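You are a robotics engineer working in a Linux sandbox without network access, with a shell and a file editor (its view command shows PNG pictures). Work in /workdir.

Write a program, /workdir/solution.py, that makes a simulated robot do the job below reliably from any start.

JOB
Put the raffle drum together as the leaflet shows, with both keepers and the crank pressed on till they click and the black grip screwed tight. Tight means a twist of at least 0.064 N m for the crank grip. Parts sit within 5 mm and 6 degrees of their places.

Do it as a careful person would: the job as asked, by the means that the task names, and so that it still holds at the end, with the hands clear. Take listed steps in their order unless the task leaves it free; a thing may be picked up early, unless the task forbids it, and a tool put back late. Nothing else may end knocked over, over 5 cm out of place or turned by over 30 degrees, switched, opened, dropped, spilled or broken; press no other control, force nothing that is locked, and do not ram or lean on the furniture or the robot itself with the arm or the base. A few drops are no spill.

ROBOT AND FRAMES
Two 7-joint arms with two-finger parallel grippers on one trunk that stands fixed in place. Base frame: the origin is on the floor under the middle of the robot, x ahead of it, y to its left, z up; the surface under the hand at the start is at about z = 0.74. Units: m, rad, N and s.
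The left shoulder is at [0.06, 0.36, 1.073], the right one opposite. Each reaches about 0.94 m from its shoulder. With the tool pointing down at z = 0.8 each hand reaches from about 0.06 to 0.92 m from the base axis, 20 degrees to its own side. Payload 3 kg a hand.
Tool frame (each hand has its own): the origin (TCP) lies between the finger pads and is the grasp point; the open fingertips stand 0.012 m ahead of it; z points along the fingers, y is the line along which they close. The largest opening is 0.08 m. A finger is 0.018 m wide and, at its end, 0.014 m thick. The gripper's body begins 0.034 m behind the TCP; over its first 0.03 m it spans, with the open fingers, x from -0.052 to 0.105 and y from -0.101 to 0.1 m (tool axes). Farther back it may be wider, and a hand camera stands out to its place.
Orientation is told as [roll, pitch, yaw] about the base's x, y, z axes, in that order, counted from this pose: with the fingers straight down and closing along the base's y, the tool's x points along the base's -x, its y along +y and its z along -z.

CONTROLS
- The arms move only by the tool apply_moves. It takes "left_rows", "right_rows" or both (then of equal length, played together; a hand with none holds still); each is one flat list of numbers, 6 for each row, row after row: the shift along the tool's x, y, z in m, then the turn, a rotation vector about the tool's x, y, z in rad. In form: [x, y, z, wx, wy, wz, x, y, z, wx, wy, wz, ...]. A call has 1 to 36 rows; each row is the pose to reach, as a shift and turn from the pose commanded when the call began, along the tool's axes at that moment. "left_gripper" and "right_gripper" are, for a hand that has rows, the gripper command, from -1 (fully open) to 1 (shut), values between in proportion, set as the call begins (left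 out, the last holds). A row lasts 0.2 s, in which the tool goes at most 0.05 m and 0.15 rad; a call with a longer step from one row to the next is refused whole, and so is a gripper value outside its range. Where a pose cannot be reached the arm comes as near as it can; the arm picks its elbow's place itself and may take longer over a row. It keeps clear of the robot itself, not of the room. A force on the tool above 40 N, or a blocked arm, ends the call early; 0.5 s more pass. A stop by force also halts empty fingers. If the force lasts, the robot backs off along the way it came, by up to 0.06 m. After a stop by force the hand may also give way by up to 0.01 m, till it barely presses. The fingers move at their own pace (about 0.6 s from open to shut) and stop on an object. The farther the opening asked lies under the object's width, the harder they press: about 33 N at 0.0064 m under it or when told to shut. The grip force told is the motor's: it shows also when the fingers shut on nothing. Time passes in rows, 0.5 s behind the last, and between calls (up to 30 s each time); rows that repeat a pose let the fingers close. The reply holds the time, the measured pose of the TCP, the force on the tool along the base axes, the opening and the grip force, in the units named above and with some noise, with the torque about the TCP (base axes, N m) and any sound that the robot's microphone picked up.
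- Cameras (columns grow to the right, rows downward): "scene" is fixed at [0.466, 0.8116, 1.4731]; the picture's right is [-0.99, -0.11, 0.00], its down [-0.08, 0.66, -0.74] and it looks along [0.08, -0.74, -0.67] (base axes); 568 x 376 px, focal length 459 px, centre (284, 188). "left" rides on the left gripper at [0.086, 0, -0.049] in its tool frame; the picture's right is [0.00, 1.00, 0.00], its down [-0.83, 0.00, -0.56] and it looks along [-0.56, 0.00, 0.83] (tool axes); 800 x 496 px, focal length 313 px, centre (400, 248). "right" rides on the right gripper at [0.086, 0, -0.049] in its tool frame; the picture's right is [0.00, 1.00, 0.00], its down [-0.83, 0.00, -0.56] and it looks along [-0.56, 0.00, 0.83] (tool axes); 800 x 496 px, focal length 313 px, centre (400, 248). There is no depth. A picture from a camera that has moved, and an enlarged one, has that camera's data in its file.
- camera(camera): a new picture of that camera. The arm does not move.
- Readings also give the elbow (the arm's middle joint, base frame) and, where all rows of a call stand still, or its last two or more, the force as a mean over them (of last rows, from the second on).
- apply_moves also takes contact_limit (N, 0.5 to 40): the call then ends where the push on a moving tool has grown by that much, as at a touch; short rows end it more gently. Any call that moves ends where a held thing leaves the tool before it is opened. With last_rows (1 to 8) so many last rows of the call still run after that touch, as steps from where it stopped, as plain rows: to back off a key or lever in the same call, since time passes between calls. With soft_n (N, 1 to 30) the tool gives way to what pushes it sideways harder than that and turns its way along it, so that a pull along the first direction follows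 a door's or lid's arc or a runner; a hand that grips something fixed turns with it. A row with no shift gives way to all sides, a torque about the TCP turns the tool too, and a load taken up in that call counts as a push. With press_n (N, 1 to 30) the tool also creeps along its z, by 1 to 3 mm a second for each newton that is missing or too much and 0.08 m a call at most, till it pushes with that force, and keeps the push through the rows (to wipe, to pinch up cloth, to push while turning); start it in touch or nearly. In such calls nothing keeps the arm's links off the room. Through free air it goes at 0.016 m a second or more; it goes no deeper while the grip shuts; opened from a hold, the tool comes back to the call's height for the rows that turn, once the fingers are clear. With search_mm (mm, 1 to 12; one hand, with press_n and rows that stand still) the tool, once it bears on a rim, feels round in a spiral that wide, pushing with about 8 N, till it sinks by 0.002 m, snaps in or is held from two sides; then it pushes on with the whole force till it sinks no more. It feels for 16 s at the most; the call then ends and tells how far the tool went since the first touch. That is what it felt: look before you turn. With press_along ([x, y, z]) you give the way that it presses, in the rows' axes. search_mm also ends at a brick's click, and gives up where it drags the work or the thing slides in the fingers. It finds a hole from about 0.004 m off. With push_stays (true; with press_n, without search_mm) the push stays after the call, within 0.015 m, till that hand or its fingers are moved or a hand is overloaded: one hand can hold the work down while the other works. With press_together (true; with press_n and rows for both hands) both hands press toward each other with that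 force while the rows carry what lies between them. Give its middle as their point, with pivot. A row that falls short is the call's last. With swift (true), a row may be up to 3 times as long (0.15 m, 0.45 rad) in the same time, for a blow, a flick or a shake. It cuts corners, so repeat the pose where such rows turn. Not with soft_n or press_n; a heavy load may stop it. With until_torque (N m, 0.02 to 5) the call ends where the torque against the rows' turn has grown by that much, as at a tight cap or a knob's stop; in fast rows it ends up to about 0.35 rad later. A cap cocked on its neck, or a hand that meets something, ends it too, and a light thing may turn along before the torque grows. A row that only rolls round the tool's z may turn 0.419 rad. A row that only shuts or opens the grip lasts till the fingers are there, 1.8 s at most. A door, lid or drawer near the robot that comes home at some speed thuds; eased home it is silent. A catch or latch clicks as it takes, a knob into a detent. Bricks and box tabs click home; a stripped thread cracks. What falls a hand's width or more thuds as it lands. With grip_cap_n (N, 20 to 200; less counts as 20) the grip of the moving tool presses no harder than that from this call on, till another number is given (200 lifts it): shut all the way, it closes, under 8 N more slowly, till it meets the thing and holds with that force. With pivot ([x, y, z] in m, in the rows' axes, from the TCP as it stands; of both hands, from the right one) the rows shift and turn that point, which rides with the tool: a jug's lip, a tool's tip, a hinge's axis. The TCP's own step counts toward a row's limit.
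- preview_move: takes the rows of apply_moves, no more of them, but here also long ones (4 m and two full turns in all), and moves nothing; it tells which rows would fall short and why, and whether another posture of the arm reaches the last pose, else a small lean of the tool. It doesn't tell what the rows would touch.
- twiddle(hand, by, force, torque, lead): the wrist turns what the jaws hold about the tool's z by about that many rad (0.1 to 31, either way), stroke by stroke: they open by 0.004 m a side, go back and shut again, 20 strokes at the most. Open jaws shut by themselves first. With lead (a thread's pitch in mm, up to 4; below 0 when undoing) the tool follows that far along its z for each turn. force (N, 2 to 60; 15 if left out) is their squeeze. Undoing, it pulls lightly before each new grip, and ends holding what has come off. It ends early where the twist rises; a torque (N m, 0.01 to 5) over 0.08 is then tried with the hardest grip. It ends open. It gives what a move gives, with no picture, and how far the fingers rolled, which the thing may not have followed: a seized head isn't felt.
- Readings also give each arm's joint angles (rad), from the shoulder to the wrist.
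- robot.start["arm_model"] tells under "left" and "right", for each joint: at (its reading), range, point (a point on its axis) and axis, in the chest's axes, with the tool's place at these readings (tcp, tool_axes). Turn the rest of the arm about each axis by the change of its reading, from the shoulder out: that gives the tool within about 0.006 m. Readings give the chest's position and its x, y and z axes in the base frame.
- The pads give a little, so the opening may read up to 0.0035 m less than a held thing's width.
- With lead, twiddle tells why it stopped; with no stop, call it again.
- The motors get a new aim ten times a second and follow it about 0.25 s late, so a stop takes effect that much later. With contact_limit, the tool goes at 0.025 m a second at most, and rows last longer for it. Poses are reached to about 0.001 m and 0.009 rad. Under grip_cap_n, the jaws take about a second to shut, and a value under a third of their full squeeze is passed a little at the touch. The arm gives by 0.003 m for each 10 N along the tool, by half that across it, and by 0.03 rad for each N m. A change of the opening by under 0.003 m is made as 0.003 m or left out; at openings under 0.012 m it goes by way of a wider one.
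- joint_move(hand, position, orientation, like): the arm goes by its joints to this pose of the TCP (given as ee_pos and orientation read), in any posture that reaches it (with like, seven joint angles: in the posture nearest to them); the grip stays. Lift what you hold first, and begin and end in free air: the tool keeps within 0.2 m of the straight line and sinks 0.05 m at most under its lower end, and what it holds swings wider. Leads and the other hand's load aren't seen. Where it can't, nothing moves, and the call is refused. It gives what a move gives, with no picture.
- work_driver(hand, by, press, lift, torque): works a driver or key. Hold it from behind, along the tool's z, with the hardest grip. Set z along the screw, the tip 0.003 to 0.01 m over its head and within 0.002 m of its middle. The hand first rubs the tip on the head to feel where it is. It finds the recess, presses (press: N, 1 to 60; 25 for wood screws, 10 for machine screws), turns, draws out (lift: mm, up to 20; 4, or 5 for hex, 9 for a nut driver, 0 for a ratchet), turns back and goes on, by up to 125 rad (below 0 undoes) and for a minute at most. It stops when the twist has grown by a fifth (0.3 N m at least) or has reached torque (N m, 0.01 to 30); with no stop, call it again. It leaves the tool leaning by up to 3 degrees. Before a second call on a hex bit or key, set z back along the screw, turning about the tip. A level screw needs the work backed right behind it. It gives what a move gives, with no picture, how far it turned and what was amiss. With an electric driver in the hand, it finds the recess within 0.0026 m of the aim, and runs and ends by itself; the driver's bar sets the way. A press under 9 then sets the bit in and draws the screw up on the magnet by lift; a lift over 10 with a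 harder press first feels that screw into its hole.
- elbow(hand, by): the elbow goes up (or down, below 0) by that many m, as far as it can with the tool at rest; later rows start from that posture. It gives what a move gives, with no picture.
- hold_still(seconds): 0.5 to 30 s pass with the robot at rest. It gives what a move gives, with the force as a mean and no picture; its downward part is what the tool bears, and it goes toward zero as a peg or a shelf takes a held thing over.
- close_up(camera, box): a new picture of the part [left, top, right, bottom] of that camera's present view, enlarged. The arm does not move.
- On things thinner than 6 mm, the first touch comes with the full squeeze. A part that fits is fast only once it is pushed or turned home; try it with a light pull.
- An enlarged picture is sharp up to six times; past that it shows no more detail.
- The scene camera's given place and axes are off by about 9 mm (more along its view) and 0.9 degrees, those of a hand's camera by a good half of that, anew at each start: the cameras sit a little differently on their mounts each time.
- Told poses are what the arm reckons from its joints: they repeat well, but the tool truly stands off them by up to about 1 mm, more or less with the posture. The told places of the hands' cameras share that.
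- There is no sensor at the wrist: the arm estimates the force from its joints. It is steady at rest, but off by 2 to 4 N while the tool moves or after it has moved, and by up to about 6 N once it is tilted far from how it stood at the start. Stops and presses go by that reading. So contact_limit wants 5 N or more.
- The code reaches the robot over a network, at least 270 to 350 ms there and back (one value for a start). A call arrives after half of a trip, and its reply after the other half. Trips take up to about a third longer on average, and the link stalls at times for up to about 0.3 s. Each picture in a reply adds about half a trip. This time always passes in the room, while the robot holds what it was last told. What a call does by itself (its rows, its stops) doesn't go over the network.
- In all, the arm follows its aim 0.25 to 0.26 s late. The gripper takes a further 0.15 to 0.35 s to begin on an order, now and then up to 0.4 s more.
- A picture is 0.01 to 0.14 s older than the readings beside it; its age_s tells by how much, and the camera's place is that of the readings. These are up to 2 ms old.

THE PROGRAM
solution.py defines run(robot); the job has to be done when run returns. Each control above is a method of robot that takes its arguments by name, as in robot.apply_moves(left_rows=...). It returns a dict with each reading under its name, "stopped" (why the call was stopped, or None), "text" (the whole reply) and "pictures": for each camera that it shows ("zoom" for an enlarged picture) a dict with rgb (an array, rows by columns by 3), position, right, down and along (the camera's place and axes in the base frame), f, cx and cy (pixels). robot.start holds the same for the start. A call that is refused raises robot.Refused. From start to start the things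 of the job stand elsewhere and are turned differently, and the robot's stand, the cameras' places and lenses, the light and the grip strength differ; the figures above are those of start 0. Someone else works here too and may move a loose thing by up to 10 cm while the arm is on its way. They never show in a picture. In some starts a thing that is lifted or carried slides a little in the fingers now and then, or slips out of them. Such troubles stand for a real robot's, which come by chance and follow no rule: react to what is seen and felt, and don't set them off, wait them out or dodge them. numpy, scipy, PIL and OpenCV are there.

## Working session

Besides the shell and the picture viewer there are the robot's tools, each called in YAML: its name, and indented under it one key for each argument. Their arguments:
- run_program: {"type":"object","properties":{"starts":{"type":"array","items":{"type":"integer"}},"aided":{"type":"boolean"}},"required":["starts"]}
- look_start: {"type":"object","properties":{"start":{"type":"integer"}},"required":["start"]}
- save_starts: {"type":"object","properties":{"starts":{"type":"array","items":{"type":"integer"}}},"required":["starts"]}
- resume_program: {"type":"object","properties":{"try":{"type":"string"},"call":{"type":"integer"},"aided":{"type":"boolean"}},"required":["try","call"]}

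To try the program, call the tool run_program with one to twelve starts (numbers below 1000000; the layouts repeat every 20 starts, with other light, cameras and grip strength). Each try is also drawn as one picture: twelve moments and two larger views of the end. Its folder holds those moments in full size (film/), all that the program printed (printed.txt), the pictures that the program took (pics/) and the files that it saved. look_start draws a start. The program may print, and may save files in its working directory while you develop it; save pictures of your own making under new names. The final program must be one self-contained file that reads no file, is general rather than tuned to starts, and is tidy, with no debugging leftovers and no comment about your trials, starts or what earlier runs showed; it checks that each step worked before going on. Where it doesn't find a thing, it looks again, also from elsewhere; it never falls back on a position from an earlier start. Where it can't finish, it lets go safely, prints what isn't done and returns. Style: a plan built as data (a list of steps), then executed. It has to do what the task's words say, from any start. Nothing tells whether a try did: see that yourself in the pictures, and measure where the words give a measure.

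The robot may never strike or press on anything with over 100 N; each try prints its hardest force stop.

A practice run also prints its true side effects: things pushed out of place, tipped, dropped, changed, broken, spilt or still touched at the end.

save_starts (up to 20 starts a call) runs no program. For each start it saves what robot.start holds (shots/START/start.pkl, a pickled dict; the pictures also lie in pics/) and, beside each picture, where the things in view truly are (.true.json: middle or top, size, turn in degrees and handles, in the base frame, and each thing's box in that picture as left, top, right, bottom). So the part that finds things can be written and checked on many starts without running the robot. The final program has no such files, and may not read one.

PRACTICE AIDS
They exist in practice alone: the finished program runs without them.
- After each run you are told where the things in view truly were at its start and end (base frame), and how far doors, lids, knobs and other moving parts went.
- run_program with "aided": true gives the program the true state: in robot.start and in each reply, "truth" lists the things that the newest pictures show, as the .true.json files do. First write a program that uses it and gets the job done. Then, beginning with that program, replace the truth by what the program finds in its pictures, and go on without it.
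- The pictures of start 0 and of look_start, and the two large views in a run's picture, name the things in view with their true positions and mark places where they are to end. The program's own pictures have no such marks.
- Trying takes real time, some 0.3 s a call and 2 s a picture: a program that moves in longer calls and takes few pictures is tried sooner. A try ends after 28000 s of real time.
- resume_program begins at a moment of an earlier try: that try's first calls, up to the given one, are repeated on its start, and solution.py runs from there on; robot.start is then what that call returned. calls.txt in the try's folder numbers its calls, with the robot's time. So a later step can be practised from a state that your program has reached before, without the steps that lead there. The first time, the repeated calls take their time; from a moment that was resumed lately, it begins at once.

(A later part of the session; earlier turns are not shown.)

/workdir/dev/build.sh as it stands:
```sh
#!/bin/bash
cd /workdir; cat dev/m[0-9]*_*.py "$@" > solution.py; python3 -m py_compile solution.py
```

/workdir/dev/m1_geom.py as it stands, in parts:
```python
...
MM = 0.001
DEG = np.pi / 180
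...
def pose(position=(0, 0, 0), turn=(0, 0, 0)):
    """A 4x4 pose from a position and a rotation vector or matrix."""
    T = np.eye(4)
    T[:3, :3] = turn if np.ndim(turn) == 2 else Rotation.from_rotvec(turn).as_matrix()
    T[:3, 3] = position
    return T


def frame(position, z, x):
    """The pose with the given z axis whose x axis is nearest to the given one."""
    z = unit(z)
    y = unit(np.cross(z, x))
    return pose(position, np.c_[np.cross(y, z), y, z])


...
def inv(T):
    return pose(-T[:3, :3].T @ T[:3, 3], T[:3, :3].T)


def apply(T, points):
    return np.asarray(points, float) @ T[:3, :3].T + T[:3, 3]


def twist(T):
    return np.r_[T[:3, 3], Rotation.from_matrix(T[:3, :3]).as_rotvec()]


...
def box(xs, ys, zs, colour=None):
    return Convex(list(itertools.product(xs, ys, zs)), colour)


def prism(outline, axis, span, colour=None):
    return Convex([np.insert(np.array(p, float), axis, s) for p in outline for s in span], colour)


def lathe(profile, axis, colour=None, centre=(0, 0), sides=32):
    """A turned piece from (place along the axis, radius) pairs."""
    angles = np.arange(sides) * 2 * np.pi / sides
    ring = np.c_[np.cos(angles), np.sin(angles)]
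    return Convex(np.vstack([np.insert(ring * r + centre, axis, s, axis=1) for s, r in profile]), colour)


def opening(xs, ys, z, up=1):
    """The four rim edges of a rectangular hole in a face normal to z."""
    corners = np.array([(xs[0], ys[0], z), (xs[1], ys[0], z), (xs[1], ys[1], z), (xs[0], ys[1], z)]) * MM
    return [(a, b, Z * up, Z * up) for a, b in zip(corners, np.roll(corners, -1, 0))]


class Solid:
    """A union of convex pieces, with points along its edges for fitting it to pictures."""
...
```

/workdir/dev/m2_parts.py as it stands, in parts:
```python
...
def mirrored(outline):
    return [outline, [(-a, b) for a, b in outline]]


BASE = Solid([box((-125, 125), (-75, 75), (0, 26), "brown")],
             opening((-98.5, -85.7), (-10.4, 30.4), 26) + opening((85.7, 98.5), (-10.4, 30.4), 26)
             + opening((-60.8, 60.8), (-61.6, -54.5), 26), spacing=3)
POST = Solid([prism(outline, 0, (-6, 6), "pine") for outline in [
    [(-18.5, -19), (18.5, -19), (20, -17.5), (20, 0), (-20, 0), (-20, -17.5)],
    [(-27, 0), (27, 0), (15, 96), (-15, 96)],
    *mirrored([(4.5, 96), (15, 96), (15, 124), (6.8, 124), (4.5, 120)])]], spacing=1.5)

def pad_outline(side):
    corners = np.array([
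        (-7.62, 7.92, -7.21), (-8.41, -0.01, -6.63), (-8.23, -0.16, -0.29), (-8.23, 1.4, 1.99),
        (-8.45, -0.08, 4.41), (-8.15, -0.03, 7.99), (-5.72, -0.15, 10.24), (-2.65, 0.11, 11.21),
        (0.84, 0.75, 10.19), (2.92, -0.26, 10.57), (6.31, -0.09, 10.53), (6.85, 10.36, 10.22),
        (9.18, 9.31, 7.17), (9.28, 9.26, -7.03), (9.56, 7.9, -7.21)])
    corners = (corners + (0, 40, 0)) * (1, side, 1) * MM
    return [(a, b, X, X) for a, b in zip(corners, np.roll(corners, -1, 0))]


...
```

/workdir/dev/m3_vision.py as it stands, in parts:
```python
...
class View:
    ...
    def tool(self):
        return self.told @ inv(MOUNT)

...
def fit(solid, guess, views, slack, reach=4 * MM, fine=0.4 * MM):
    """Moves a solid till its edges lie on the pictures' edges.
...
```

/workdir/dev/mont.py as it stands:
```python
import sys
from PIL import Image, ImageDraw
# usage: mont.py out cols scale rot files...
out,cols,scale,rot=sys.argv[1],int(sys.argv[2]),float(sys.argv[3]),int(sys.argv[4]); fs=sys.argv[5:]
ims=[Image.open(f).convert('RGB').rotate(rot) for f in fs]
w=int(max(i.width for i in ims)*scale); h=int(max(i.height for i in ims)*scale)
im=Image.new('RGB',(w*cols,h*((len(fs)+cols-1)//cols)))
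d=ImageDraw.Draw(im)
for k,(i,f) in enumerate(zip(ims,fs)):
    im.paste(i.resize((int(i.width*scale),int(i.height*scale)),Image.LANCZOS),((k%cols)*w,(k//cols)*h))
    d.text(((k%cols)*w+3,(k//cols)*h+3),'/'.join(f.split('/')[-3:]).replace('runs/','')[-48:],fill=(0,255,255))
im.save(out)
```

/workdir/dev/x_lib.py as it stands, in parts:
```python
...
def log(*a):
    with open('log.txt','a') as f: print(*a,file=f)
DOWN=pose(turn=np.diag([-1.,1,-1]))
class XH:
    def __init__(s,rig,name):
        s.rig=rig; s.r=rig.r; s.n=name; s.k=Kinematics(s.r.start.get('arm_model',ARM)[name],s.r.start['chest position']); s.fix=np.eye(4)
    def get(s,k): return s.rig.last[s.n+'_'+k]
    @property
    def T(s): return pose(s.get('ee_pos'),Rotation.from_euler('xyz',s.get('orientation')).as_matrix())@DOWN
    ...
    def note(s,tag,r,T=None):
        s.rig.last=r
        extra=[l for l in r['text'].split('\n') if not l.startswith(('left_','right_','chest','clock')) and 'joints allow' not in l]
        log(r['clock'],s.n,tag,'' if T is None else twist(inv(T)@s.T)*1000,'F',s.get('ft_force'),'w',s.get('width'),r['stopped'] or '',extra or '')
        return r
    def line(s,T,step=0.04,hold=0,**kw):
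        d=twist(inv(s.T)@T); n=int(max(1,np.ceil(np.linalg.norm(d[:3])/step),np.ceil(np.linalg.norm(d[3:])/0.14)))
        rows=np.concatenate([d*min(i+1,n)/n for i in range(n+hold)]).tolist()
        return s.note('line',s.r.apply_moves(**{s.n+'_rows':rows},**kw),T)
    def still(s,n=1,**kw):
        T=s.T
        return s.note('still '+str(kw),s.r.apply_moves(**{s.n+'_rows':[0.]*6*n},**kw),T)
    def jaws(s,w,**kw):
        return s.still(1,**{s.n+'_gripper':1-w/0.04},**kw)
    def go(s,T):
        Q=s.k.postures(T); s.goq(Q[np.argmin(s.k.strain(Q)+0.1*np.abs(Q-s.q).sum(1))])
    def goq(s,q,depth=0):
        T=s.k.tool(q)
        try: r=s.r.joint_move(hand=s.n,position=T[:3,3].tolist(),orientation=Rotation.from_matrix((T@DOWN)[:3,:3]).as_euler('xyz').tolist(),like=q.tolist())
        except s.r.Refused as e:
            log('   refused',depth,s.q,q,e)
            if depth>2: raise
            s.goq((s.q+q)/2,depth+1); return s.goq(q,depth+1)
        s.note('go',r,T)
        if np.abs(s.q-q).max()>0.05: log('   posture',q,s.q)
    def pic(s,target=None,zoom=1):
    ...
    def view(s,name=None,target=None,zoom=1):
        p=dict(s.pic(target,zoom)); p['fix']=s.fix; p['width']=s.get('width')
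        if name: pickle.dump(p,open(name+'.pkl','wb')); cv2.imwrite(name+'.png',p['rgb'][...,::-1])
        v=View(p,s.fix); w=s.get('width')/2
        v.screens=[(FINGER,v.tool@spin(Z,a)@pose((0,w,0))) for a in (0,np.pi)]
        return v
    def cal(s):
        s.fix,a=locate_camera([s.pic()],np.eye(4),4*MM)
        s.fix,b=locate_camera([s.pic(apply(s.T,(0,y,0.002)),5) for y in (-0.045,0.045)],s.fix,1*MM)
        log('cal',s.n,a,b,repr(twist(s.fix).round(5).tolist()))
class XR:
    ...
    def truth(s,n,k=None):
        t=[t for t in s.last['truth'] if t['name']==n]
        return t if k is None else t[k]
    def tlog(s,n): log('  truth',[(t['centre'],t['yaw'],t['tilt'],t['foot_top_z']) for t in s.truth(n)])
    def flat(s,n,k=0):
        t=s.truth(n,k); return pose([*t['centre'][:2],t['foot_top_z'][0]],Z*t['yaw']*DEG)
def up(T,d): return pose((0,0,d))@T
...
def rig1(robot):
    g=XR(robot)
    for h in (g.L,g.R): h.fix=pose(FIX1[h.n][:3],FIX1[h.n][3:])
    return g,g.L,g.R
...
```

View /workdir/pics/c.png

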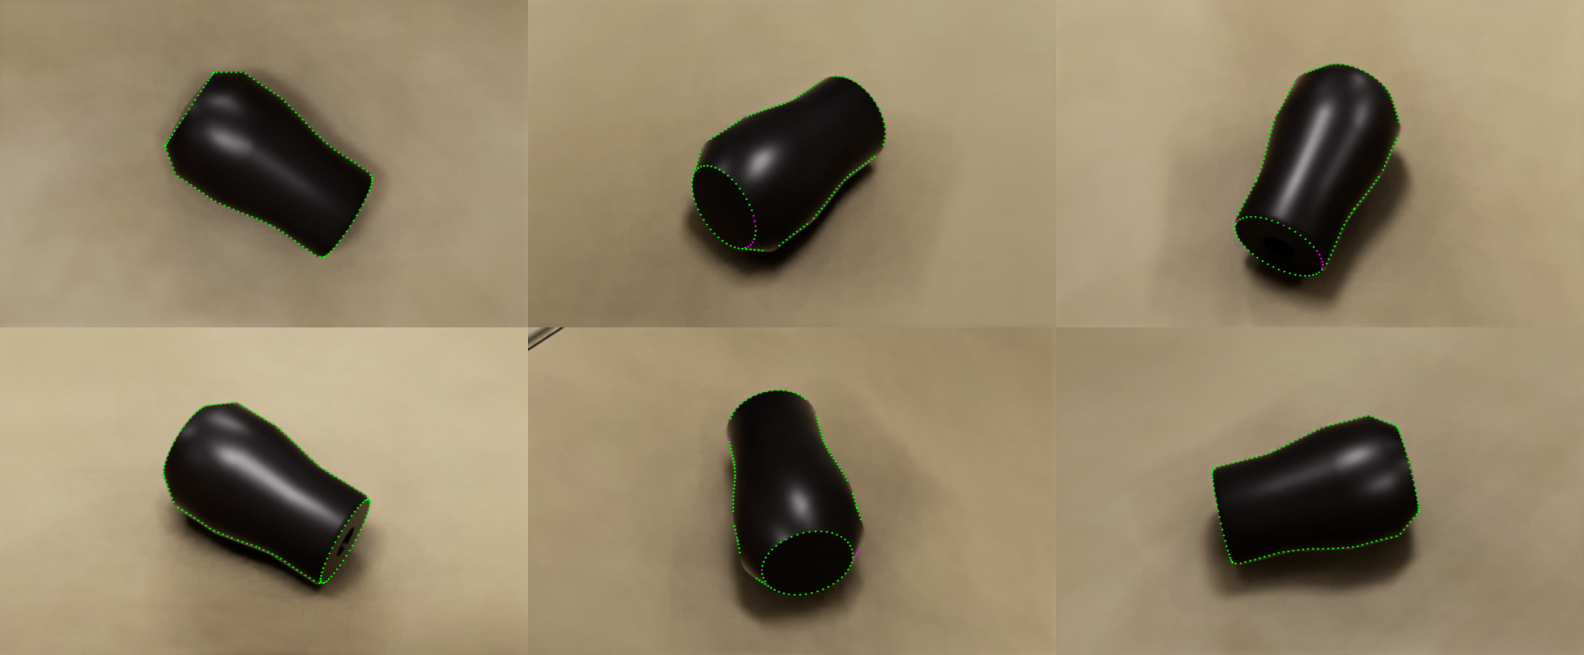

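```bash
cd /workdir && python3 - <<'E'
s=open('dev/m2_parts.py').read()
s=s.replace('(0, 26), "brown")]','(2, 26), "brown")]')
s=s.replace('''

def pad_outline''','''
SIGN = Solid([prism(sum(mirrored([(60, 0), (60, 32), (57, 35.9), (51, 38.8), (42, 41.6), (30, 43.8), (15, 45.3),
                                  (0, 45.8)]), []), 1, (-3, 3), "yellow")], spacing=1.5)
REST = Solid([box((-30, 30), (-18, 18), (0, 13.5), "pine")], spacing=1.5)
HEXAGON = np.array([(np.cos(a), np.sin(a)) for a in np.arange(6) * 60 * DEG])
DRUM = Solid([prism(HEXAGON * 63.1, 0, (-60, -56), "red"), prism(HEXAGON * 63.1, 0, (56, 60), "red"),
              prism(HEXAGON * 61.5, 0, (-56, 56)),
              lathe([(-85, 11), (-60, 11)], 0, "yellow"), lathe([(60, 11), (85, 11)], 0, "yellow"),
              lathe([(-103, 4), (-85, 4)], 0), lathe([(85, 4), (103, 4)], 0),
              box((103, 120), (-2.8, 2.8), (-2.8, 2.8))], spacing=1.5)
KEEPER = Solid([box((-8.85, 8.85), (-17.85, 17.85), (0, 16), "yellow")], spacing=0.6)
CRANK = Solid([lathe([(0, 10), (18, 10)], 2, "yellow"), box((-6.2, 6.2), (-63.7, -7), (0, 9), "yellow"),
               lathe([(9, 2.9), (19.2, 2.9), (20, 2.1)], 2, centre=(0, -55))],
              opening((-3.3, 3.3), (-3.3, 3.3), 18), spacing=0.8)
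GRIP_PROFILE = [(0, 9.8), (11, 9.9), (15, 10.45), (25, 12.5), (34.5, 12.5), (39.7, 9)]
GRIP = Solid([lathe(pair, 2, "black", sides=48) for pair in zip(GRIP_PROFILE, GRIP_PROFILE[1:])])


def pad_outline''',1)
open('dev/m2_parts.py','w').write(s)
s=open('dev/x_lib.py').read()
s=s.replace("s.fix=np.eye(4)\n","s.fix=np.eye(4); s.cmd=s.T\n",1)
s=s.replace("d=twist(inv(s.T)@T); n=","d=twist(inv(s.cmd)@T); s.cmd=T; n=")
s=s.replace("        s.rig.last=r\n","        s.rig.last=r\n        if r['stopped']: s.cmd=s.T\n")
s=s.replace("        T=s.k.tool(q)\n        try:","        if np.abs(q-s.q)[:6].max()>1.0: s.goq((s.q+q)/2,depth); return s.goq(q,depth)\n        T=s.k.tool(q)\n        try:")
s=s.replace("        s.note('go',r,T)\n","        s.cmd=T; s.note('go',r,T)\n")
s=s.replace("and 'joints allow' not in l]","and 'joints allow' not in l and 'stops so far' not in l]")
s+='''
def lf(tag,solid,T,views,slack,reach=4*MM):
    f=fit(solid,T,views,slack,reach,0.3*MM); log('  fit',tag,twist(inv(T)@f.T)*1000,round(f.score,2)); return f.T
FLAT=[.01,.01,.001,.003,.003,.1]
def inhand(h,name,solid,G,slack,zoom=1,at=(0,0,0.015)):
    v=h.view(name,apply(h.T,at),zoom); T=lf('inhand',solid,v.tool@inv(G),[v],slack); v.screens.append((solid,T)); return inv(T)@v.tool,v
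def told(h,v,T): return h.T@inv(v.tool)@T
def tilt(a): return np.array([np.sin(a*DEG),0,-np.cos(a*DEG)])
'''
open('dev/x_lib.py','w').write(s)
E
cat > dev/x4.py <<'E'
def run(robot):
    g=XR(robot); L,R=g.L,g.R; L.cal(); R.cal()
    B=g.flat('raffle base'); posts=g.truth('forked post')
    L.go(pose((0.4,0.3,1.05))@DOWN)
    for k,t in enumerate(posts):
        while True:
            t=g.truth('forked post',k); c=np.array(t['centre']); u=np.array([np.cos(t['yaw']*DEG),np.sin(t['yaw']*DEG),0])
            P=frame(c-u*0.0525,u,Z); G=frame((0.0075,0,0.035),-X,-Z)
            R.go(up(P@G,0.12))
            P=lf('post',POST,P,[R.view(None,apply(P,POST.centre),1.5)],[.001,.01,.01,.1,.01,.01])
            R.jaws(0.062); R.line(up(P@G,0.02))
            if np.linalg.norm(c-g.truth('forked post',k)['centre'])<0.003: break
            R.line(up(P@G,0.12))
        R.line(P@G); R.jaws(0); R.line(up(P@G,0.15))
        G,_=inhand(R,None,POST,G,[.003,.0005,.003,.01,.05,.01])
        H=frame((0.48,0.0,0.94),Z,-Y); R.go(H@G); G2=frame((0,0,0.114),-Z,-X)
        L.go(up(H@G2,0.06)); L.jaws(0.04)
        H=lf('seen',POST,H,[L.view()],[.003,.003,.003,.03,.03,.03])
        L.line(H@G2); L.jaws(0); R.jaws(0.07); R.line(R.T@pose((0,0,-0.08)))
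        R.go(pose((0.45,-0.3,1.0))@DOWN)
        S=B@pose((-0.092+0.184*k,0.010,0.026))
        L.go(up(S@G2,0.04))
        G2,v=inhand(L,None,POST,G2,[.003,.0005,.003,.01,.05,.01]); B=lf('base',BASE,B,[v],FLAT)
        S=told(L,v,B)@pose((-0.092+0.184*k,0.010,0.026))
        L.line(up(S@G2,0.021)); L.line(up(S@G2,-0.003),step=0.002); L.line(S@G2)
        L.jaws(0.05); L.line(up(L.T,0.06)); g.tlog('forked post')
        L.go(pose((0.4,0.3,1.05))@DOWN)
    log('==== SIGN')
    P=pose((0.364,-0.052,0.745),Z*-78*DEG); G=frame((0,0,0.036),-Z,-X)
    R.go(up(P@G,0.1)); R.jaws(0.03); P=lf('sign',SIGN,P,[R.view('s0')],FLAT); R.line(P@G); R.view('s1'); R.jaws(0); R.line(up(P@G,0.05),step=0.01); g.tlog('sign rest')
    S=B@pose((0,-0.058,0.026)); R.line(up(S@G,0.02))
    G,v=inhand(R,'s2',SIGN,G,[.003,.0003,.003,.01,.05,.01]); B=lf('base',BASE,B,[v],FLAT); S=told(R,v,B)@pose((0,-0.058,0.026))
    for d in (2,-3,-6,-9,-12,-15,-18): R.line(up(S@G,d*MM),step=0.003)
    g.tlog('raffle sign'); R.line(R.T); R.jaws(0.03); R.line(up(R.T,0.15)); g.tlog('raffle sign'); R.go(pose((0.45,-0.3,1.0))@DOWN)
    log('==== DRUM')
    P=pose((0.537,0.296,0.795),Z*-0.053); G=frame((-0.0730,0,0.004),tilt(35),X)
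    L.go(P@G@pose((0,0,-0.12))); L.jaws(0.04); P=lf('drum',DRUM,P,[L.view('d0')],FLAT)
    L.line(P@G@pose((0,0,-0.03))); v=L.view('d1'); P=told(L,v,lf('drum',DRUM,P,[v],FLAT)); L.line(P@G); L.jaws(0); L.line(up(P@G,0.125),step=0.02); g.tlog('ticket drum')
    HS=[.003,.0005,.003,.03,.05,.02]
    G,v=inhand(L,'d2',DRUM,G,HS)
    S=B@pose((0,0.010,0.126))
    L.line(up(L.cmd,0.06)); L.line(up(S@G,0.11)); L.line(up(S@G,0.04)); G,v=inhand(L,'d3',DRUM,G,HS); g.tlog('ticket drum'); lf('base',BASE,B,[v],FLAT)
    R.view('d3r')
    for d in (30,20,10,4,0,-3): L.line(up(S@G,d*MM),step=0.003); g.tlog('ticket drum')
    L.line(S@G); L.view('d4'); L.jaws(0.04); L.line(L.cmd@pose((0,0,-0.1))); g.tlog('ticket drum'); g.tlog('forked post'); L.view('d5')
    robot.hold_still(seconds=5); L.view('d6')
    L.go(pose((0.4,0.3,1.05))@DOWN)
E
dev/build.sh dev/x_lib.py dev/x4.py
```

```text
(no output)
```

run_program:
  starts: [1]
  aided: true

```text
start 1: the program ran to its end; ended at 191 s after 116 calls; force stops 0; side effects: none; picture: runs/011_start1/film.png
truly, at the start (base frame, m): raffle base middle [0.518, 0.022, 0.753], turned -90.0 degrees; forked post middle [0.576, -0.153, 0.746], turned 2.0 degrees; forked post middle [0.675, -0.262, 0.746], turned 6.0 degrees; ticket drum middle [0.546, 0.296, 0.795], turned 177.0 degrees; raffle sign middle [0.364, -0.052, 0.768], turned -78.0 degrees; brass keeper middle [0.388, 0.351, 0.748], turned -74.0 degrees; brass keeper middle [0.405, 0.166, 0.748], turned 127.0 degrees; drum crank middle [0.371, 0.095, 0.75], turned 144.0 degrees; crank grip middle [0.534, -0.241, 0.752], turned -127.0 degrees; sign rest middle [0.364, -0.052, 0.747], turned -78.0 degrees; leaflet middle [0.841, 0.03, 0.873],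 turned -94.0 degrees
truly, at the end (base frame, m): raffle base middle [0.518, 0.022, 0.753], turned -90.0 degrees; forked post middle [0.528, 0.114, 0.818], turned 90.0 degrees; forked post middle [0.528, -0.07, 0.819], turned 90.0 degrees; ticket drum middle [0.528, 0.012, 0.866], turned -1.0 degrees; raffle sign middle [0.46, 0.023, 0.78], turned -90.0 degrees; brass keeper middle [0.388, 0.351, 0.748], turned -74.0 degrees; brass keeper middle [0.405, 0.166, 0.748], turned 127.0 degrees; drum crank middle [0.371, 0.095, 0.75], turned 144.0 degrees; crank grip middle [0.53, -0.238, 0.752], turned 165.0 degrees; number card middle [0.406, 0.501, 0.754], turned -92.0 degrees; sign rest middle [0.364, -0.052, 0.747], turned -78.0 degrees; number card middle [0.488, 0.501, 0.754], turned -89.0 degrees; card rest middle [0.529, 0.535, 0.746], turned -90.0 degrees; heading card middle [0.595, 0.535, 0.754], turned -89.0 degrees
```

```bash
cd /workdir && sed -n '/==== SIGN/,$p' runs/011_start1/log.txt | cut -c1-200 | tr -s ' '; grep -c refused runs/011_start1/log.txt; python3 dev/mont.py pics/a.png 3 0.6 180 runs/011_start1/{s0,s2,d0,d1,d3,d3r,d4,d5,d6}.png
```

```text
==== SIGN
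104.0 right go [ 0.35 -0.28 -0.05 1.49 0.1 -3.77] F [0.5, -2.5, 2.2] w 0.0696 
106.3 right go [-0.38 0.33 0.1 1. -2. 1.64] F [0.7, -0.7, 0.8] w 0.0696 
107.8 right still {'right_gripper': 0.25} [ 0.02 -0.1 -0.3 -2. 0. -1. ] F [0.8, -0.8, 0.7] w 0.0298 
 fit sign [-0.12 0.36 0.13 -0.08 -0.09 10.38] 0.99
109.9 right line [ 0.23 -0.08 0.63 -2.08 -1.91 0.02] F [-0.6, -0.7, 0.7] w 0.0298 
112.1 right still {'right_gripper': 1.0} [-0.39 -0.09 -0.5 2. 2. 0. ] F [-0.5, -1.2, 0.3] w 0.0058 
114.2 right line [-0.33 -0.31 -0.67 -0.08 0.09 0.02] F [-0.9, -1.4, -0.3] w 0.006 
 truth [([0.364, -0.052, 0.747], -78.0, 0, [0.74, 0.754])]
115.9 right line [-0.21 -0.11 0.38 -0.22 -0.31 -3.02] F [-0.2, -1.2, 1.3] w 0.006 
 fit inhand [-0.15 -0.01 0.93 2.39 21.66 2.11] 0.97
 fit base [-0.17 0.28 1.09 0.64 0.75 3.76] 0.79
118.8 right line [ 0.09 -0.12 -0.37 1.52 -0.01 4.43] F [0.3, -1.4, 0.8] w 0.006 
120.1 right line [ 0.5 -0.32 0.12 1.52 1.99 4.42] F [0.4, -1.0, 0.9] w 0.006 
121.1 right line [ 0.1 -0.31 0.13 1.52 1.99 4.42] F [-0.3, -0.9, 1.1] w 0.006 
122.4 right line [ 0.27 -0.22 -1.28 1.51 4.99 4.41] F [-1.1, -1.6, 4.1] w 0.006 
123.5 right line [-0.17 -0.02 -3.37 1.47 10.98 2.39] F [-2.1, -3.3, 10.0] w 0.006 
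124.7 right line [-0.13 0.06 -6.37 1.47 8.98 2.39] F [-3.6, -3.4, 16.5] w 0.006 
125.7 right line [-0.19 0.25 -9.37 1.44 8.97 0.4 ] F [-5.1, -4.4, 23.6] w 0.006 
 truth [([0.46, 0.023, 0.78], -90.0, 1, [0.757, 0.803])]
126.9 right line [-0. -0.1 0. -0. -2. 0.01] F [-0.3, -0.9, 1.4] w 0.006 
128.4 right still {'right_gripper': 0.25} [ 0.1 -0. -0. 0. 2. -0.01] F [-0.3, -1.0, 1.3] w 0.03 
130.3 right line [ 0.1 -0.3 -0.2 0. 0. 0. ] F [-0.5, -0.4, 1.6] w 0.03 
 truth [([0.46, 0.023, 0.78], -90.0, 0, [0.757, 0.803])]
132.5 right go [-0. -0.15 -0.04 -1.58 -0.17 4.5 ] F [-1.0, 0.2, 1.6] w 0.03 
134.7 right go [-0.4 0.2 0.4 2. -0. -5. ] F [-0.1, -2.1, 1.9] w 0.03 
==== DRUM
137.4 left go [ 0.12 -0.05 0.13 0.62 -0.18 3.18] F [1.0, 0.2, -0.4] w 0.0499 
139.4 left go [-0.5 -0.32 0.21 -2.58 -1.39 -2.02] F [1.2, 1.3, 1.3] w 0.0499 
141.5 left go [-0.45 -0.17 0.4 0.33 -1.76 2.12] F [0.9, 1.0, -0.3] w 0.0499 
143.4 left go [-0.31 0.12 0.15 -4.91 2.13 1.31] F [1.0, 1.1, 0.7] w 0.0499 
144.9 left still {'left_gripper': 0.0} [ 0.15 -0.21 0.11 1.3 -1.99 -3.28] F [0.8, 0.9, 0.8] w 0.0401 
 fit drum [ 0.23 0.46 -0.42 0.21 -1.8 -0.49] 0.89
148.2 left line [-0.67 0.39 0.26 -0.81 0.34 0.78] F [0.7, 0.5, -0.1] w 0.0401 
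 fit drum [-0.06 0.31 1.71 2.82 -0.13 11.72] 0.72
149.9 left line [ 0.07 -0.17 -0.67 -3.78 1.57 -2.1 ] F [0.8, -0.4, 0.5] w 0.0401 
151.6 left still {'left_gripper': 1.0} [-0.19 -0.21 0.6 -0.85 0. -1.63] F [1.0, -0.1, 0.4] w 0.0216 
154.3 left line [-0.19 0.12 0.25 0.64 -5.43 -1.25] F [0.9, 0.3, -2.3] w 0.0216 
 truth [([0.547, 0.296, 0.918], 167.0, 91, [0.86, 0.976])]
 fit inhand [-1.7 0.16 -0.27 12.2 21.2 -1.6 ] 0.86
156.2 left line [-0.46 0.43 0.31 1.49 0.57 0.36] F [1.2, 0.1, -2.8] w 0.0216 
159.5 left line [-0. 0.19 0.37 4.77 -3.97 1.11] F [0.0, 0.1, -3.1] w 0.0216 
161.0 left line [ 0.05 0.69 0.29 6.95 -1.95 -0.48] F [0.3, -0.1, -2.5] w 0.0216 
 fit inhand [-0.13 -0.3 -0.07 -9.96 0.67 -0.86] 0.9
 truth [([0.527, 0.011, 0.904], 151.0, 90, [0.848, 0.96])]
 fit base [0. 0. 0. 0. 0. 0.] 0.0
163.8 left line [-0.2 0.2 0.25 3.45 -1.7 -1.62] F [0.6, 0.0, -2.4] w 0.0216 
 truth [([0.528, 0.011, 0.894], 100.0, 90, [0.838, 0.949])]
165.6 left line [-0.34 0.3 0.27 2.86 -3.7 -0.82] F [0.0, 0.2, -3.1] w 0.0216 
 truth [([0.528, 0.011, 0.884], 100.0, 90, [0.828, 0.939])]
167.2 left line [-0.35 -0.3 0.63 1.87 -1.7 -0.81] F [-0.5, 0.1, -3.2] w 0.0216 
 truth [([0.528, 0.012, 0.873], 105.0, 90, [0.818, 0.929])]
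168.8 left line [-0.06 0. 0.22 2.86 -3.7 -0.82] F [-0.4, -0.4, -2.7] w 0.0216 
 truth [([0.528, 0.011, 0.868], 97.0, 90, [0.812, 0.923])]
170.0 left line [ 0.9 0.2 -1.43 2.68 3.3 0.81] F [0.1, -0.4, 1.7] w 0.0216 
 truth [([0.528, 0.012, 0.866], -25.0, 90, [0.811, 0.921])]
171.3 left line [ 2.62 -0.09 -3.77 2.09 3.3 1.61] F [-0.9, -0.6, 9.8] w 0.0216 
 truth [([0.528, 0.011, 0.866], -33.0, 90, [0.811, 0.921])]
172.4 left line [ 0.84 -0.1 -1.35 1.68 3.3 0.81] F [-0.3, -0.7, 3.2] w 0.0216 
174.9 left still {'left_gripper': 0.0} [ 0.24 0.1 -0.32 -0.22 -2. -2.42] F [0.0, -0.5, 0.2] w 0.0396 
176.4 left line [ 1.22 1.48 22.61 4.12 -1.64 -12.12] F [-1.1, -2.0, 0.4] w 0.0396 ['left hand out of reach, approached as far as the arm can: row 3 (row 3: joint 2, 7 at its end (1 is at the s
 truth [([0.528, 0.012, 0.866], -1.0, 90, [0.809, 0.923])]
 truth [([0.528, 0.114, 0.818], 90.0, 0, [0.747, 0.89]), ([0.528, -0.07, 0.819], 90.0, 0, [0.747, 0.89])]
187.2 left go [-0.42 0.27 0.21 2.81 0.02 -3.45] F [0.4, 0.6, 0.3] w 0.0396 
190.8 left go [ 0.2 0.1 0.6 -0. 0. -3. ] F [-0.2, 0.5, 0.6] w 0.0396 
0
```

View /workdir/pics/a.png

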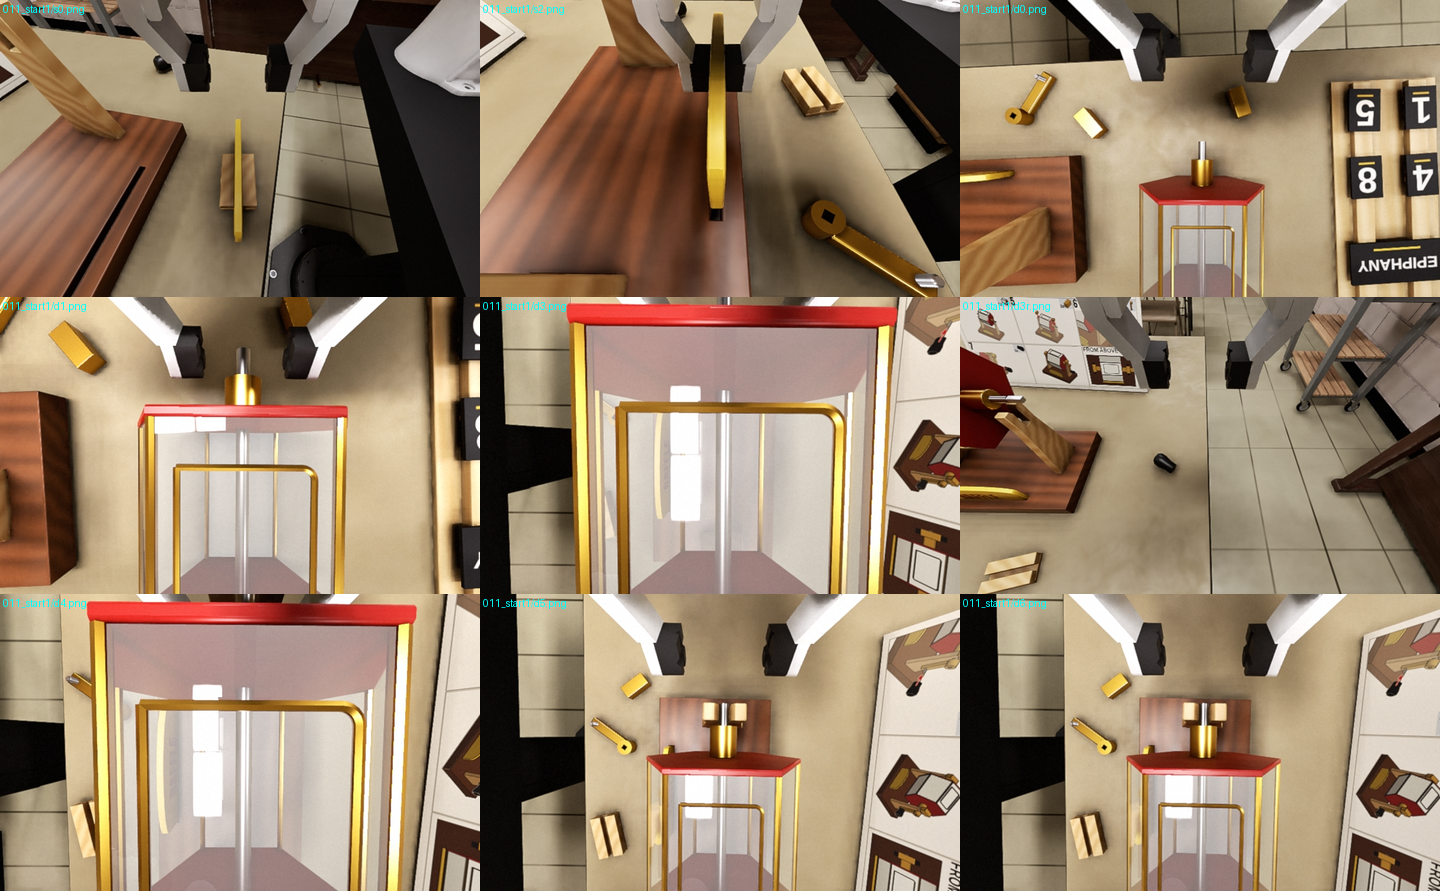

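```bash
cd /workdir
cat > dev/x5.py <<'E'
def run(robot):
    g,L,R=rig1(robot)
    B=pose((0.518,0.022,0.74),Z*-90*DEG)
    for h,P,s in ((L,pose((0.388,0.351,0.74),Z*-74*DEG),-1),(R,pose((0.405,0.166,0.74),Z*127*DEG),1)):
        n=h.n[0]
        G=frame((0,0,0.0135),-Z,-X)
        h.go(up(P@G,0.2)); h.jaws(0.05); h.line(up(P@G,0.06)); v=h.view(n+'0',P[:3,3],3); P=told(h,v,lf('keeper',KEEPER,P,[v],FLAT)); g.tlog('brass keeper')
        h.line(P@G); h.jaws(0); h.line(up(P@G,0.21))
        S=B@pose((0.092*s,0.010,0.026),Z*(np.pi if s>0 else 0))
        h.go(up(S@G,0.124+0.06)); h.line(up(S@G,0.124+0.008))
        G,v=inhand(h,n+'1',KEEPER,G,[.003,.0005,.003,.01,.05,.01],3.5)
        S=told(h,v,lf('post',POST,S,[v],[.001,.001,.001,.01,.03,.02]))@pose((0,0,0.124))
        for d in (2,-2,-5,-8,-11,-14,-17,-20,-23):
            r=h.line(up(S@G,d*MM),step=0.002)
            if h.get('ft_force')[2]>26: break
        h.view(n+'2',S[:3,3],3.5); g.tlog('brass keeper'); g.tlog('forked post')
        h.line(h.T); h.line(up(h.cmd,0.003)); g.tlog('brass keeper'); g.tlog('forked post'); h.line(up(h.cmd,-0.003))
        h.jaws(0.05); h.line(up(h.cmd,0.03)); h.view(n+'3',S[:3,3],3.5); h.line(up(h.cmd,0.08))
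        h.go(pose((0.4,-0.33*s,1.05))@DOWN)
E
dev/build.sh dev/x_lib.py dev/x5.py
```

```text
(no output)
```

resume_program:
  try: "011_start1"
  call: 116
  aided: true

```text
start 1: the program ran to its end; ended at 271 s after 56 calls; force stops 0; side effects: none; picture: runs/012_start1/film.png
truly, at the start (base frame, m): raffle base middle [0.518, 0.022, 0.753], turned -90.0 degrees; forked post middle [0.576, -0.153, 0.746], turned 2.0 degrees; forked post middle [0.675, -0.262, 0.746], turned 6.0 degrees; ticket drum middle [0.546, 0.296, 0.795], turned 177.0 degrees; raffle sign middle [0.364, -0.052, 0.768], turned -78.0 degrees; brass keeper middle [0.388, 0.351, 0.748], turned -74.0 degrees; brass keeper middle [0.405, 0.166, 0.748], turned 127.0 degrees; drum crank middle [0.371, 0.095, 0.75], turned 144.0 degrees; crank grip middle [0.534, -0.241, 0.752], turned -127.0 degrees; sign rest middle [0.364, -0.052, 0.747], turned -78.0 degrees; leaflet middle [0.841, 0.03, 0.873], turned -94.0 degrees
truly, at the end (base frame, m): raffle base middle [0.518, 0.022, 0.753], turned -90.0 degrees; forked post middle [0.529, 0.114, 0.818], turned 90.0 degrees; forked post middle [0.528, -0.07, 0.819], turned 90.0 degrees; ticket drum middle [0.529, 0.013, 0.866], turned 0.0 degrees; raffle sign middle [0.46, 0.023, 0.78], turned -90.0 degrees; brass keeper middle [0.529, 0.114, 0.888], turned -91.0 degrees; brass keeper middle [0.528, -0.07, 0.887], turned 90.0 degrees; drum crank middle [0.371, 0.095, 0.75], turned 144.0 degrees; crank grip middle [0.53, -0.238, 0.752], turned 165.0 degrees; number card middle [0.406, 0.501, 0.754], turned -92.0 degrees; number card middle [0.488, 0.501, 0.754], turned -89.0 degrees; number card middle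 [0.406, 0.569, 0.754], turned -90.0 degrees; card rest middle [0.529, 0.535, 0.746], turned -90.0 degrees; number card middle [0.488, 0.569, 0.754], turned -88.0 degrees; heading card middle [0.595, 0.535, 0.754], turned -89.0 degrees; sign rest middle [0.364, -0.052, 0.747], turned -78.0 degrees
```

```bash
cd /workdir && grep -v " go " runs/012_start1/log.txt | cut -c1-200 | tr -s ' '; python3 dev/mont.py pics/a.png 3 0.6 180 runs/012_start1/{l1,l2,l3,r1,r2,r3}.png
```

```text
195.4 left still {'left_gripper': -0.25} [-0.03 0.1 -0. 0. -0.01 -2. ] F [-0.1, -0.4, -0.6] w 0.0497 
197.3 left line [ 0.23 -0.45 0.1 -2. 3. 0.46] F [-0.5, 0.8, -1.6] w 0.0497 
 fit keeper [ 0.7 -0.06 -0.56 0.09 -2.09 1.44] 0.93
 truth [([0.388, 0.351, 0.748], -74.0, 0, [0.74, 0.756]), ([0.405, 0.166, 0.748], 127.0, 0, [0.74, 0.756])]
199.2 left line [ 0.12 -0.32 0.76 3.92 0.89 -2.08] F [-0.9, 0.3, -0.3] w 0.0497 
200.9 left still {'left_gripper': 1.0} [ 0.1 0.03 -0.2 -2. 0. 0. ] F [-0.6, 0.4, -0.4] w 0.0355 
203.0 left line [ 0.33 -0.37 -0.14 1.92 0.89 -2.08] F [0.5, 0.1, -2.0] w 0.0355 
 posture [ 0.27 0.09 0.22 2.26 -0.03 0.79 -1.07] [ 0.37 0.09 0.12 2.26 -0.01 0.79 -1.07]
206.4 left line [ 0.3 -0.3 0.1 0. 0. -1.8] F [-0.8, 0.7, -0.6] w 0.0355 
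 fit inhand [ 2.12 0. 0.19 3.39 -25.07 -1.18] 1.0
 fit post [-0.1 -0.02 -0.16 -1.87 0.25 -7.36] 0.79
208.7 left line [ 0.59 0.1 0.28 1.56 -5.53 -2.6 ] F [-0.2, 0.8, -0.4] w 0.0355 
210.2 left line [ 0.22 0.5 -1.13 -0.44 -5.53 -2.61] F [-0.8, 1.0, 2.8] w 0.0355 
211.4 left line [-0.4 0.38 -4.25 -1.44 -8.52 -2.6 ] F [-1.4, 0.8, 8.4] w 0.0355 
212.7 left line [-0.82 0.57 -7.26 -1.48 -1.51 -0.63] F [-2.3, 0.4, 15.3] w 0.0355 
214.0 left line [ -1.65 0.66 -10.08 -3.46 -4.52 -1.62] F [-2.6, 0.9, 20.4] w 0.0355 
215.3 left line [ -2.3 1.06 -12.2 -7.52 -8.51 1.37] F [-4.4, 0.6, 25.7] w 0.0358 
216.6 left line [-1.5 1.17 -8.28 -2.48 -5.51 -0.62] F [0.1, -0.8, 12.7] w 0.0358 
217.9 left line [-0.66 1.16 -9.76 -2.48 -7.51 -0.61] F [-2.1, 0.0, 19.0] w 0.0358 
219.2 left line [ -1.69 1.15 -12.58 -1.5 -10.51 0.41] F [-4.0, -0.2, 25.1] w 0.0358 
 truth [([0.529, 0.115, 0.895], -90.0, 23, [0.884, 0.906]), ([0.405, 0.166, 0.748], 127.0, 0, [0.74, 0.756])]
 truth [([0.529, 0.113, 0.818], 90.0, 2, [0.747, 0.89]), ([0.528, -0.071, 0.819], 90.0, 1, [0.747, 0.89])]
220.9 left line [ 0.2 -0.2 -0.1 -2. -0. 0. ] F [0.1, 0.1, 0.4] w 0.0358 
222.0 left line [-0. 0. 0.1 -2. -0. 0. ] F [0.4, -0.2, -1.0] w 0.0358 
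 truth [([0.529, 0.115, 0.898], -90.0, 23, [0.887, 0.909]), ([0.405, 0.166, 0.748], 127.0, 0, [0.74, 0.756])]
 truth [([0.529, 0.113, 0.819], 90.0, 1, [0.747, 0.89]), ([0.528, -0.07, 0.818], 90.0, 0, [0.747, 0.89])]
223.1 left line [ 0.19 -0.3 0.3 -2. -0. 0. ] F [0.3, -0.1, -0.4] w 0.0358 
224.6 left still {'left_gripper': -0.25} [ 0. -0. -0.1 0. 0. 0. ] F [0.5, -0.3, -0.2] w 0.0499 
225.7 left line [ 0.1 -0.2 0.2 -2. -0. 0. ] F [-0.5, 0.0, -1.8] w 0.0499 
227.8 left line [-0.41 -0.5 0.3 -2. -0. 0. ] F [-0.8, -1.0, -2.1] w 0.0499 
234.8 right still {'right_gripper': -0.25} [ 0.48 -0.14 -0.1 -0. 0. 2. ] F [0.2, -1.4, 1.2] w 0.0499 
236.5 right line [-0.42 -0.44 -0.6 0. 2. -0.43] F [0.0, -1.7, 1.8] w 0.0499 
 fit keeper [-0.01 0.01 -0.01 -0.17 2.09 9.86] 0.98
 truth [([0.529, 0.113, 0.888], -91.0, 1, [0.88, 0.896]), ([0.405, 0.166, 0.748], 127.0, 0, [0.74, 0.756])]
238.4 right line [ 0.28 -0.27 -0.84 0.09 -0.08 4.39] F [-0.5, -0.6, 2.5] w 0.0499 
240.3 right still {'right_gripper': 1.0} [-0.4 0.2 0.6 0. 0. 0. ] F [-0.3, -1.1, 1.8] w 0.0355 
242.5 right line [-0.22 -0.28 -0.44 -1.91 -0.08 4.39] F [0.3, -1.5, 0.2] w 0.0355 
246.9 right line [ 0.2 -0.1 -0.7 2. -0.01 -5.2 ] F [0.2, -0.8, 1.2] w 0.0355 
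 fit inhand [ 0.54 0. -0.33 -0.11 6.32 -0.87] 1.0
 fit post [-0.2 0.05 0.84 0.58 -2.79 0.91] 0.82
248.9 right line [-0.37 -0.29 -0.07 -3.61 4.9 -4.19] F [0.2, -1.4, 2.4] w 0.0355 
250.4 right line [-0.57 -0.3 0.14 -3.61 4.9 -4.19] F [0.3, -1.4, 2.2] w 0.0355 
251.7 right line [-0.37 -0.19 -0.07 -2.61 4.9 -4.19] F [0.3, -1.5, 2.4] w 0.0355 
253.0 right line [-0.48 -0.49 -0.57 -2.61 4.9 -4.19] F [0.1, -1.0, 2.5] w 0.0355 
254.3 right line [-0.68 -0.49 -0.56 -2.61 4.9 -4.19] F [-0.2, -0.7, 3.5] w 0.0355 
255.6 right line [-0.7 -0.49 -3.46 -0.62 2.9 -4.2 ] F [-0.1, -0.5, 8.7] w 0.0355 
256.8 right line [-1.43 -0.59 -6.36 1.38 2.89 -4.2 ] F [-2.2, -1.3, 14.8] w 0.0355 
258.1 right line [-1.76 -1.18 -9.05 1.38 0.89 -4.21] F [-4.4, -1.4, 21.7] w 0.0355 
259.4 right line [ -1.68 -0.18 -11.35 3.38 2.89 -4.21] F [-4.4, -1.4, 25.9] w 0.0355 ['heard: snap']
 truth [([0.529, 0.115, 0.888], -91.0, 0, [0.88, 0.896]), ([0.528, -0.07, 0.887], 90.0, 0, [0.879, 0.895])]
 truth [([0.529, 0.114, 0.819], 90.0, 0, [0.747, 0.89]), ([0.528, -0.07, 0.818], 90.0, 0, [0.747, 0.89])]
261.1 right line [ 0.5 0.4 -0.1 -1.99 2. 2. ] F [0.0, -0.2, 2.4] w 0.0355 
262.3 right line [-0.2 -0.2 0.2 -4. 2. -0. ] F [-0.1, -0.8, -1.4] w 0.0355 
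 truth [([0.529, 0.115, 0.888], -91.0, 0, [0.88, 0.896]), ([0.528, -0.07, 0.89], 90.0, 0, [0.882, 0.898])]
 truth [([0.529, 0.114, 0.819], 90.0, 0, [0.747, 0.89]), ([0.528, -0.07, 0.821], 90.0, 0, [0.75, 0.893])]
263.4 right line [ 0.1 -0.2 -0.2 -4. 2. -0. ] F [-0.4, -1.1, 0.4] w 0.0355 
264.8 right still {'right_gripper': -0.25} [0. 0. 0. 0. 0. 0.] F [-0.1, -0.9, 1.4] w 0.0494 
266.0 right line [-0.4 -0.1 -0.3 -0. -2. 0. ] F [-0.4, -1.6, 1.1] w 0.0494 
268.1 right line [-0.1 -0.3 -0.8 -0. -2. 0. ] F [0.3, -1.7, 1.0] w 0.0494 
```

View /workdir/pics/a.png

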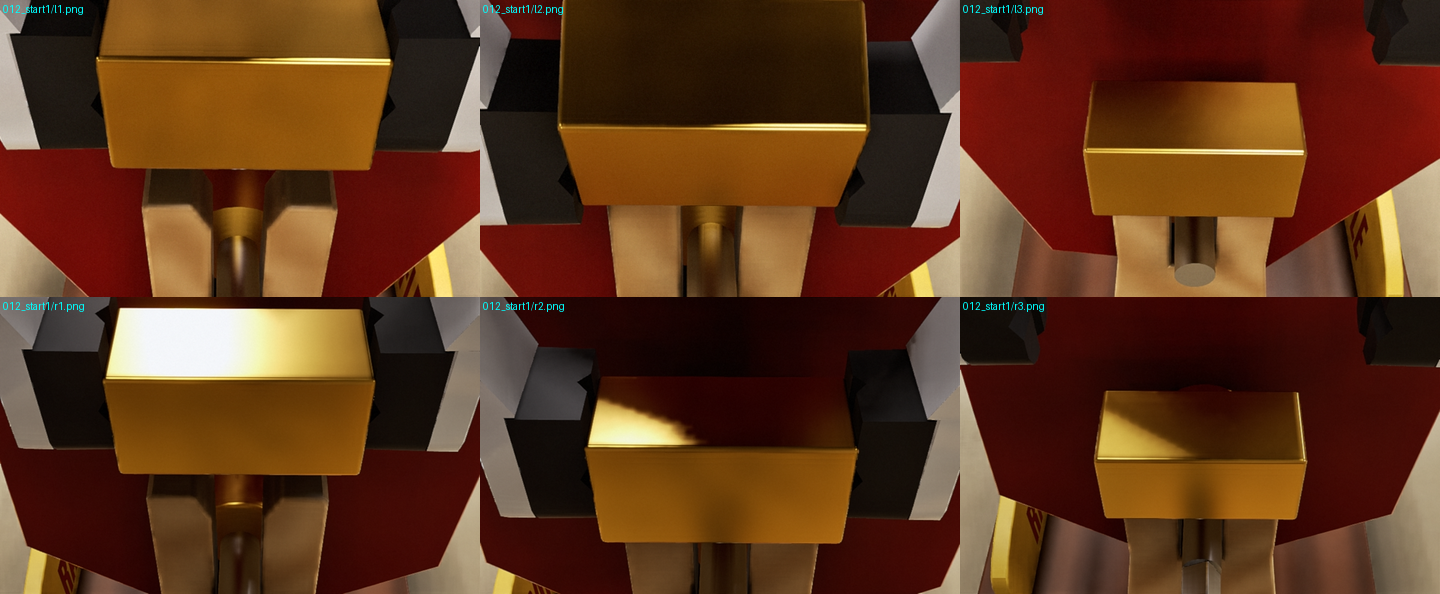

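```bash
cd /workdir; sed -n 117,130p runs/012_start1/calls.txt | tr '\n' ';'
cat > dev/x6.py <<'E'
def run(robot):
    g,L,R=rig1(robot); h=L
    B=pose((0.518,0.022,0.74),Z*-90*DEG); G=frame((0,0,0.0122),-Z,-X)
    S=B@pose((-0.092,0.010,0.150))
    res=[]
    def touch(x,y,name):
        T=S@pose((x*MM,y*MM,0))@G
        h.line(up(T,0.005)); h.view(name+'a',S[:3,3]+(0,0,0.003),2.7); h.line(up(T,-0.003),step=0.002); d=apply(inv(S),h.T[:3,3])*1000; F=h.get('ft_force'); h.view(name+'b',S[:3,3],2.7)
        h.line(up(T,0.005)); res.append((name,x,y,d,F))
    for i,x in enumerate(np.arange(-2.5,2.6,0.5)): touch(x,0,f'x{i}')
    ok=[r[1] for r in res if r[3][2]<10]; x0=np.mean(ok) if ok else 0
    for i,y in enumerate(np.arange(-2,2.1,0.5)): touch(x0,y,f'y{i}')
    for r in res: log('RES',*r)
    for x,y in ((2,0),(-2,1),(0,-2)):
        T=S@pose(((x0+x)*MM,y*MM,0))@G; h.line(up(T,0.005)); h.line(up(T,0.001))
        h.still(3,press_n=8,search_mm=5); log('RES search',x,y,apply(inv(S),h.T[:3,3])*1000); g.tlog('brass keeper'); g.tlog('forked post')
        h.note('RES hold',robot.hold_still(seconds=1)); log('RES',apply(inv(S),h.T[:3,3])*1000)
        h.cmd=h.T; h.line(up(h.T,0.02)); h.cmd=h.T
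E
dev/build.sh dev/x_lib.py dev/x6.py
```

```text
117 193.9 s joint_move;118 195.4 s apply_moves;119 197.3 s apply_moves;120 197.7 s close_up;121 199.2 s apply_moves;122 200.9 s apply_moves;123 203.0 s apply_moves;124 205.1 s joint_move;125 206.4 s apply_moves;126 206.8 s close_up;127 208.7 s apply_moves;128 210.2 s apply_moves;129 211.4 s apply_moves;130 212.7 s apply_moves;
```

resume_program:
  try: "012_start1"
  call: 125
  aided: true

```text
start 1: the program ran to its end; ended at 376 s after 115 calls; force stops 0; side effects: raffle keeper1 is still touched; picture: runs/013_start1/film.png
truly, at the start (base frame, m): raffle base middle [0.518, 0.022, 0.753], turned -90.0 degrees; forked post middle [0.576, -0.153, 0.746], turned 2.0 degrees; forked post middle [0.675, -0.262, 0.746], turned 6.0 degrees; ticket drum middle [0.546, 0.296, 0.795], turned 177.0 degrees; raffle sign middle [0.364, -0.052, 0.768], turned -78.0 degrees; brass keeper middle [0.388, 0.351, 0.748], turned -74.0 degrees; brass keeper middle [0.405, 0.166, 0.748], turned 127.0 degrees; drum crank middle [0.371, 0.095, 0.75], turned 144.0 degrees; crank grip middle [0.534, -0.241, 0.752], turned -127.0 degrees; sign rest middle [0.364, -0.052, 0.747], turned -78.0 degrees; leaflet middle [0.841, 0.03, 0.873], turned -94.0 degrees
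truly, at the end (base frame, m): raffle base middle [0.518, 0.022, 0.753], turned -90.0 degrees; forked post middle [0.529, 0.115, 0.819], turned 90.0 degrees; forked post middle [0.528, -0.07, 0.818], turned 90.0 degrees; ticket drum middle [0.528, 0.013, 0.866], turned 0.0 degrees; raffle sign middle [0.46, 0.023, 0.78], turned -90.0 degrees; brass keeper middle [0.529, 0.116, 0.907], turned -90.0 degrees; brass keeper middle [0.405, 0.166, 0.748], turned 127.0 degrees; drum crank middle [0.371, 0.095, 0.75], turned 144.0 degrees; crank grip middle [0.53, -0.238, 0.752], turned 165.0 degrees; sign rest middle [0.364, -0.052, 0.747], turned -78.0 degrees; leaflet middle [0.841, 0.03, 0.873], turned -94.0 degrees; number card middle [0.488, 0.501, 0.754], turned -89.0 degrees; number card middle [0.406, 0.501, 0.754], turned -92.0 degrees
```

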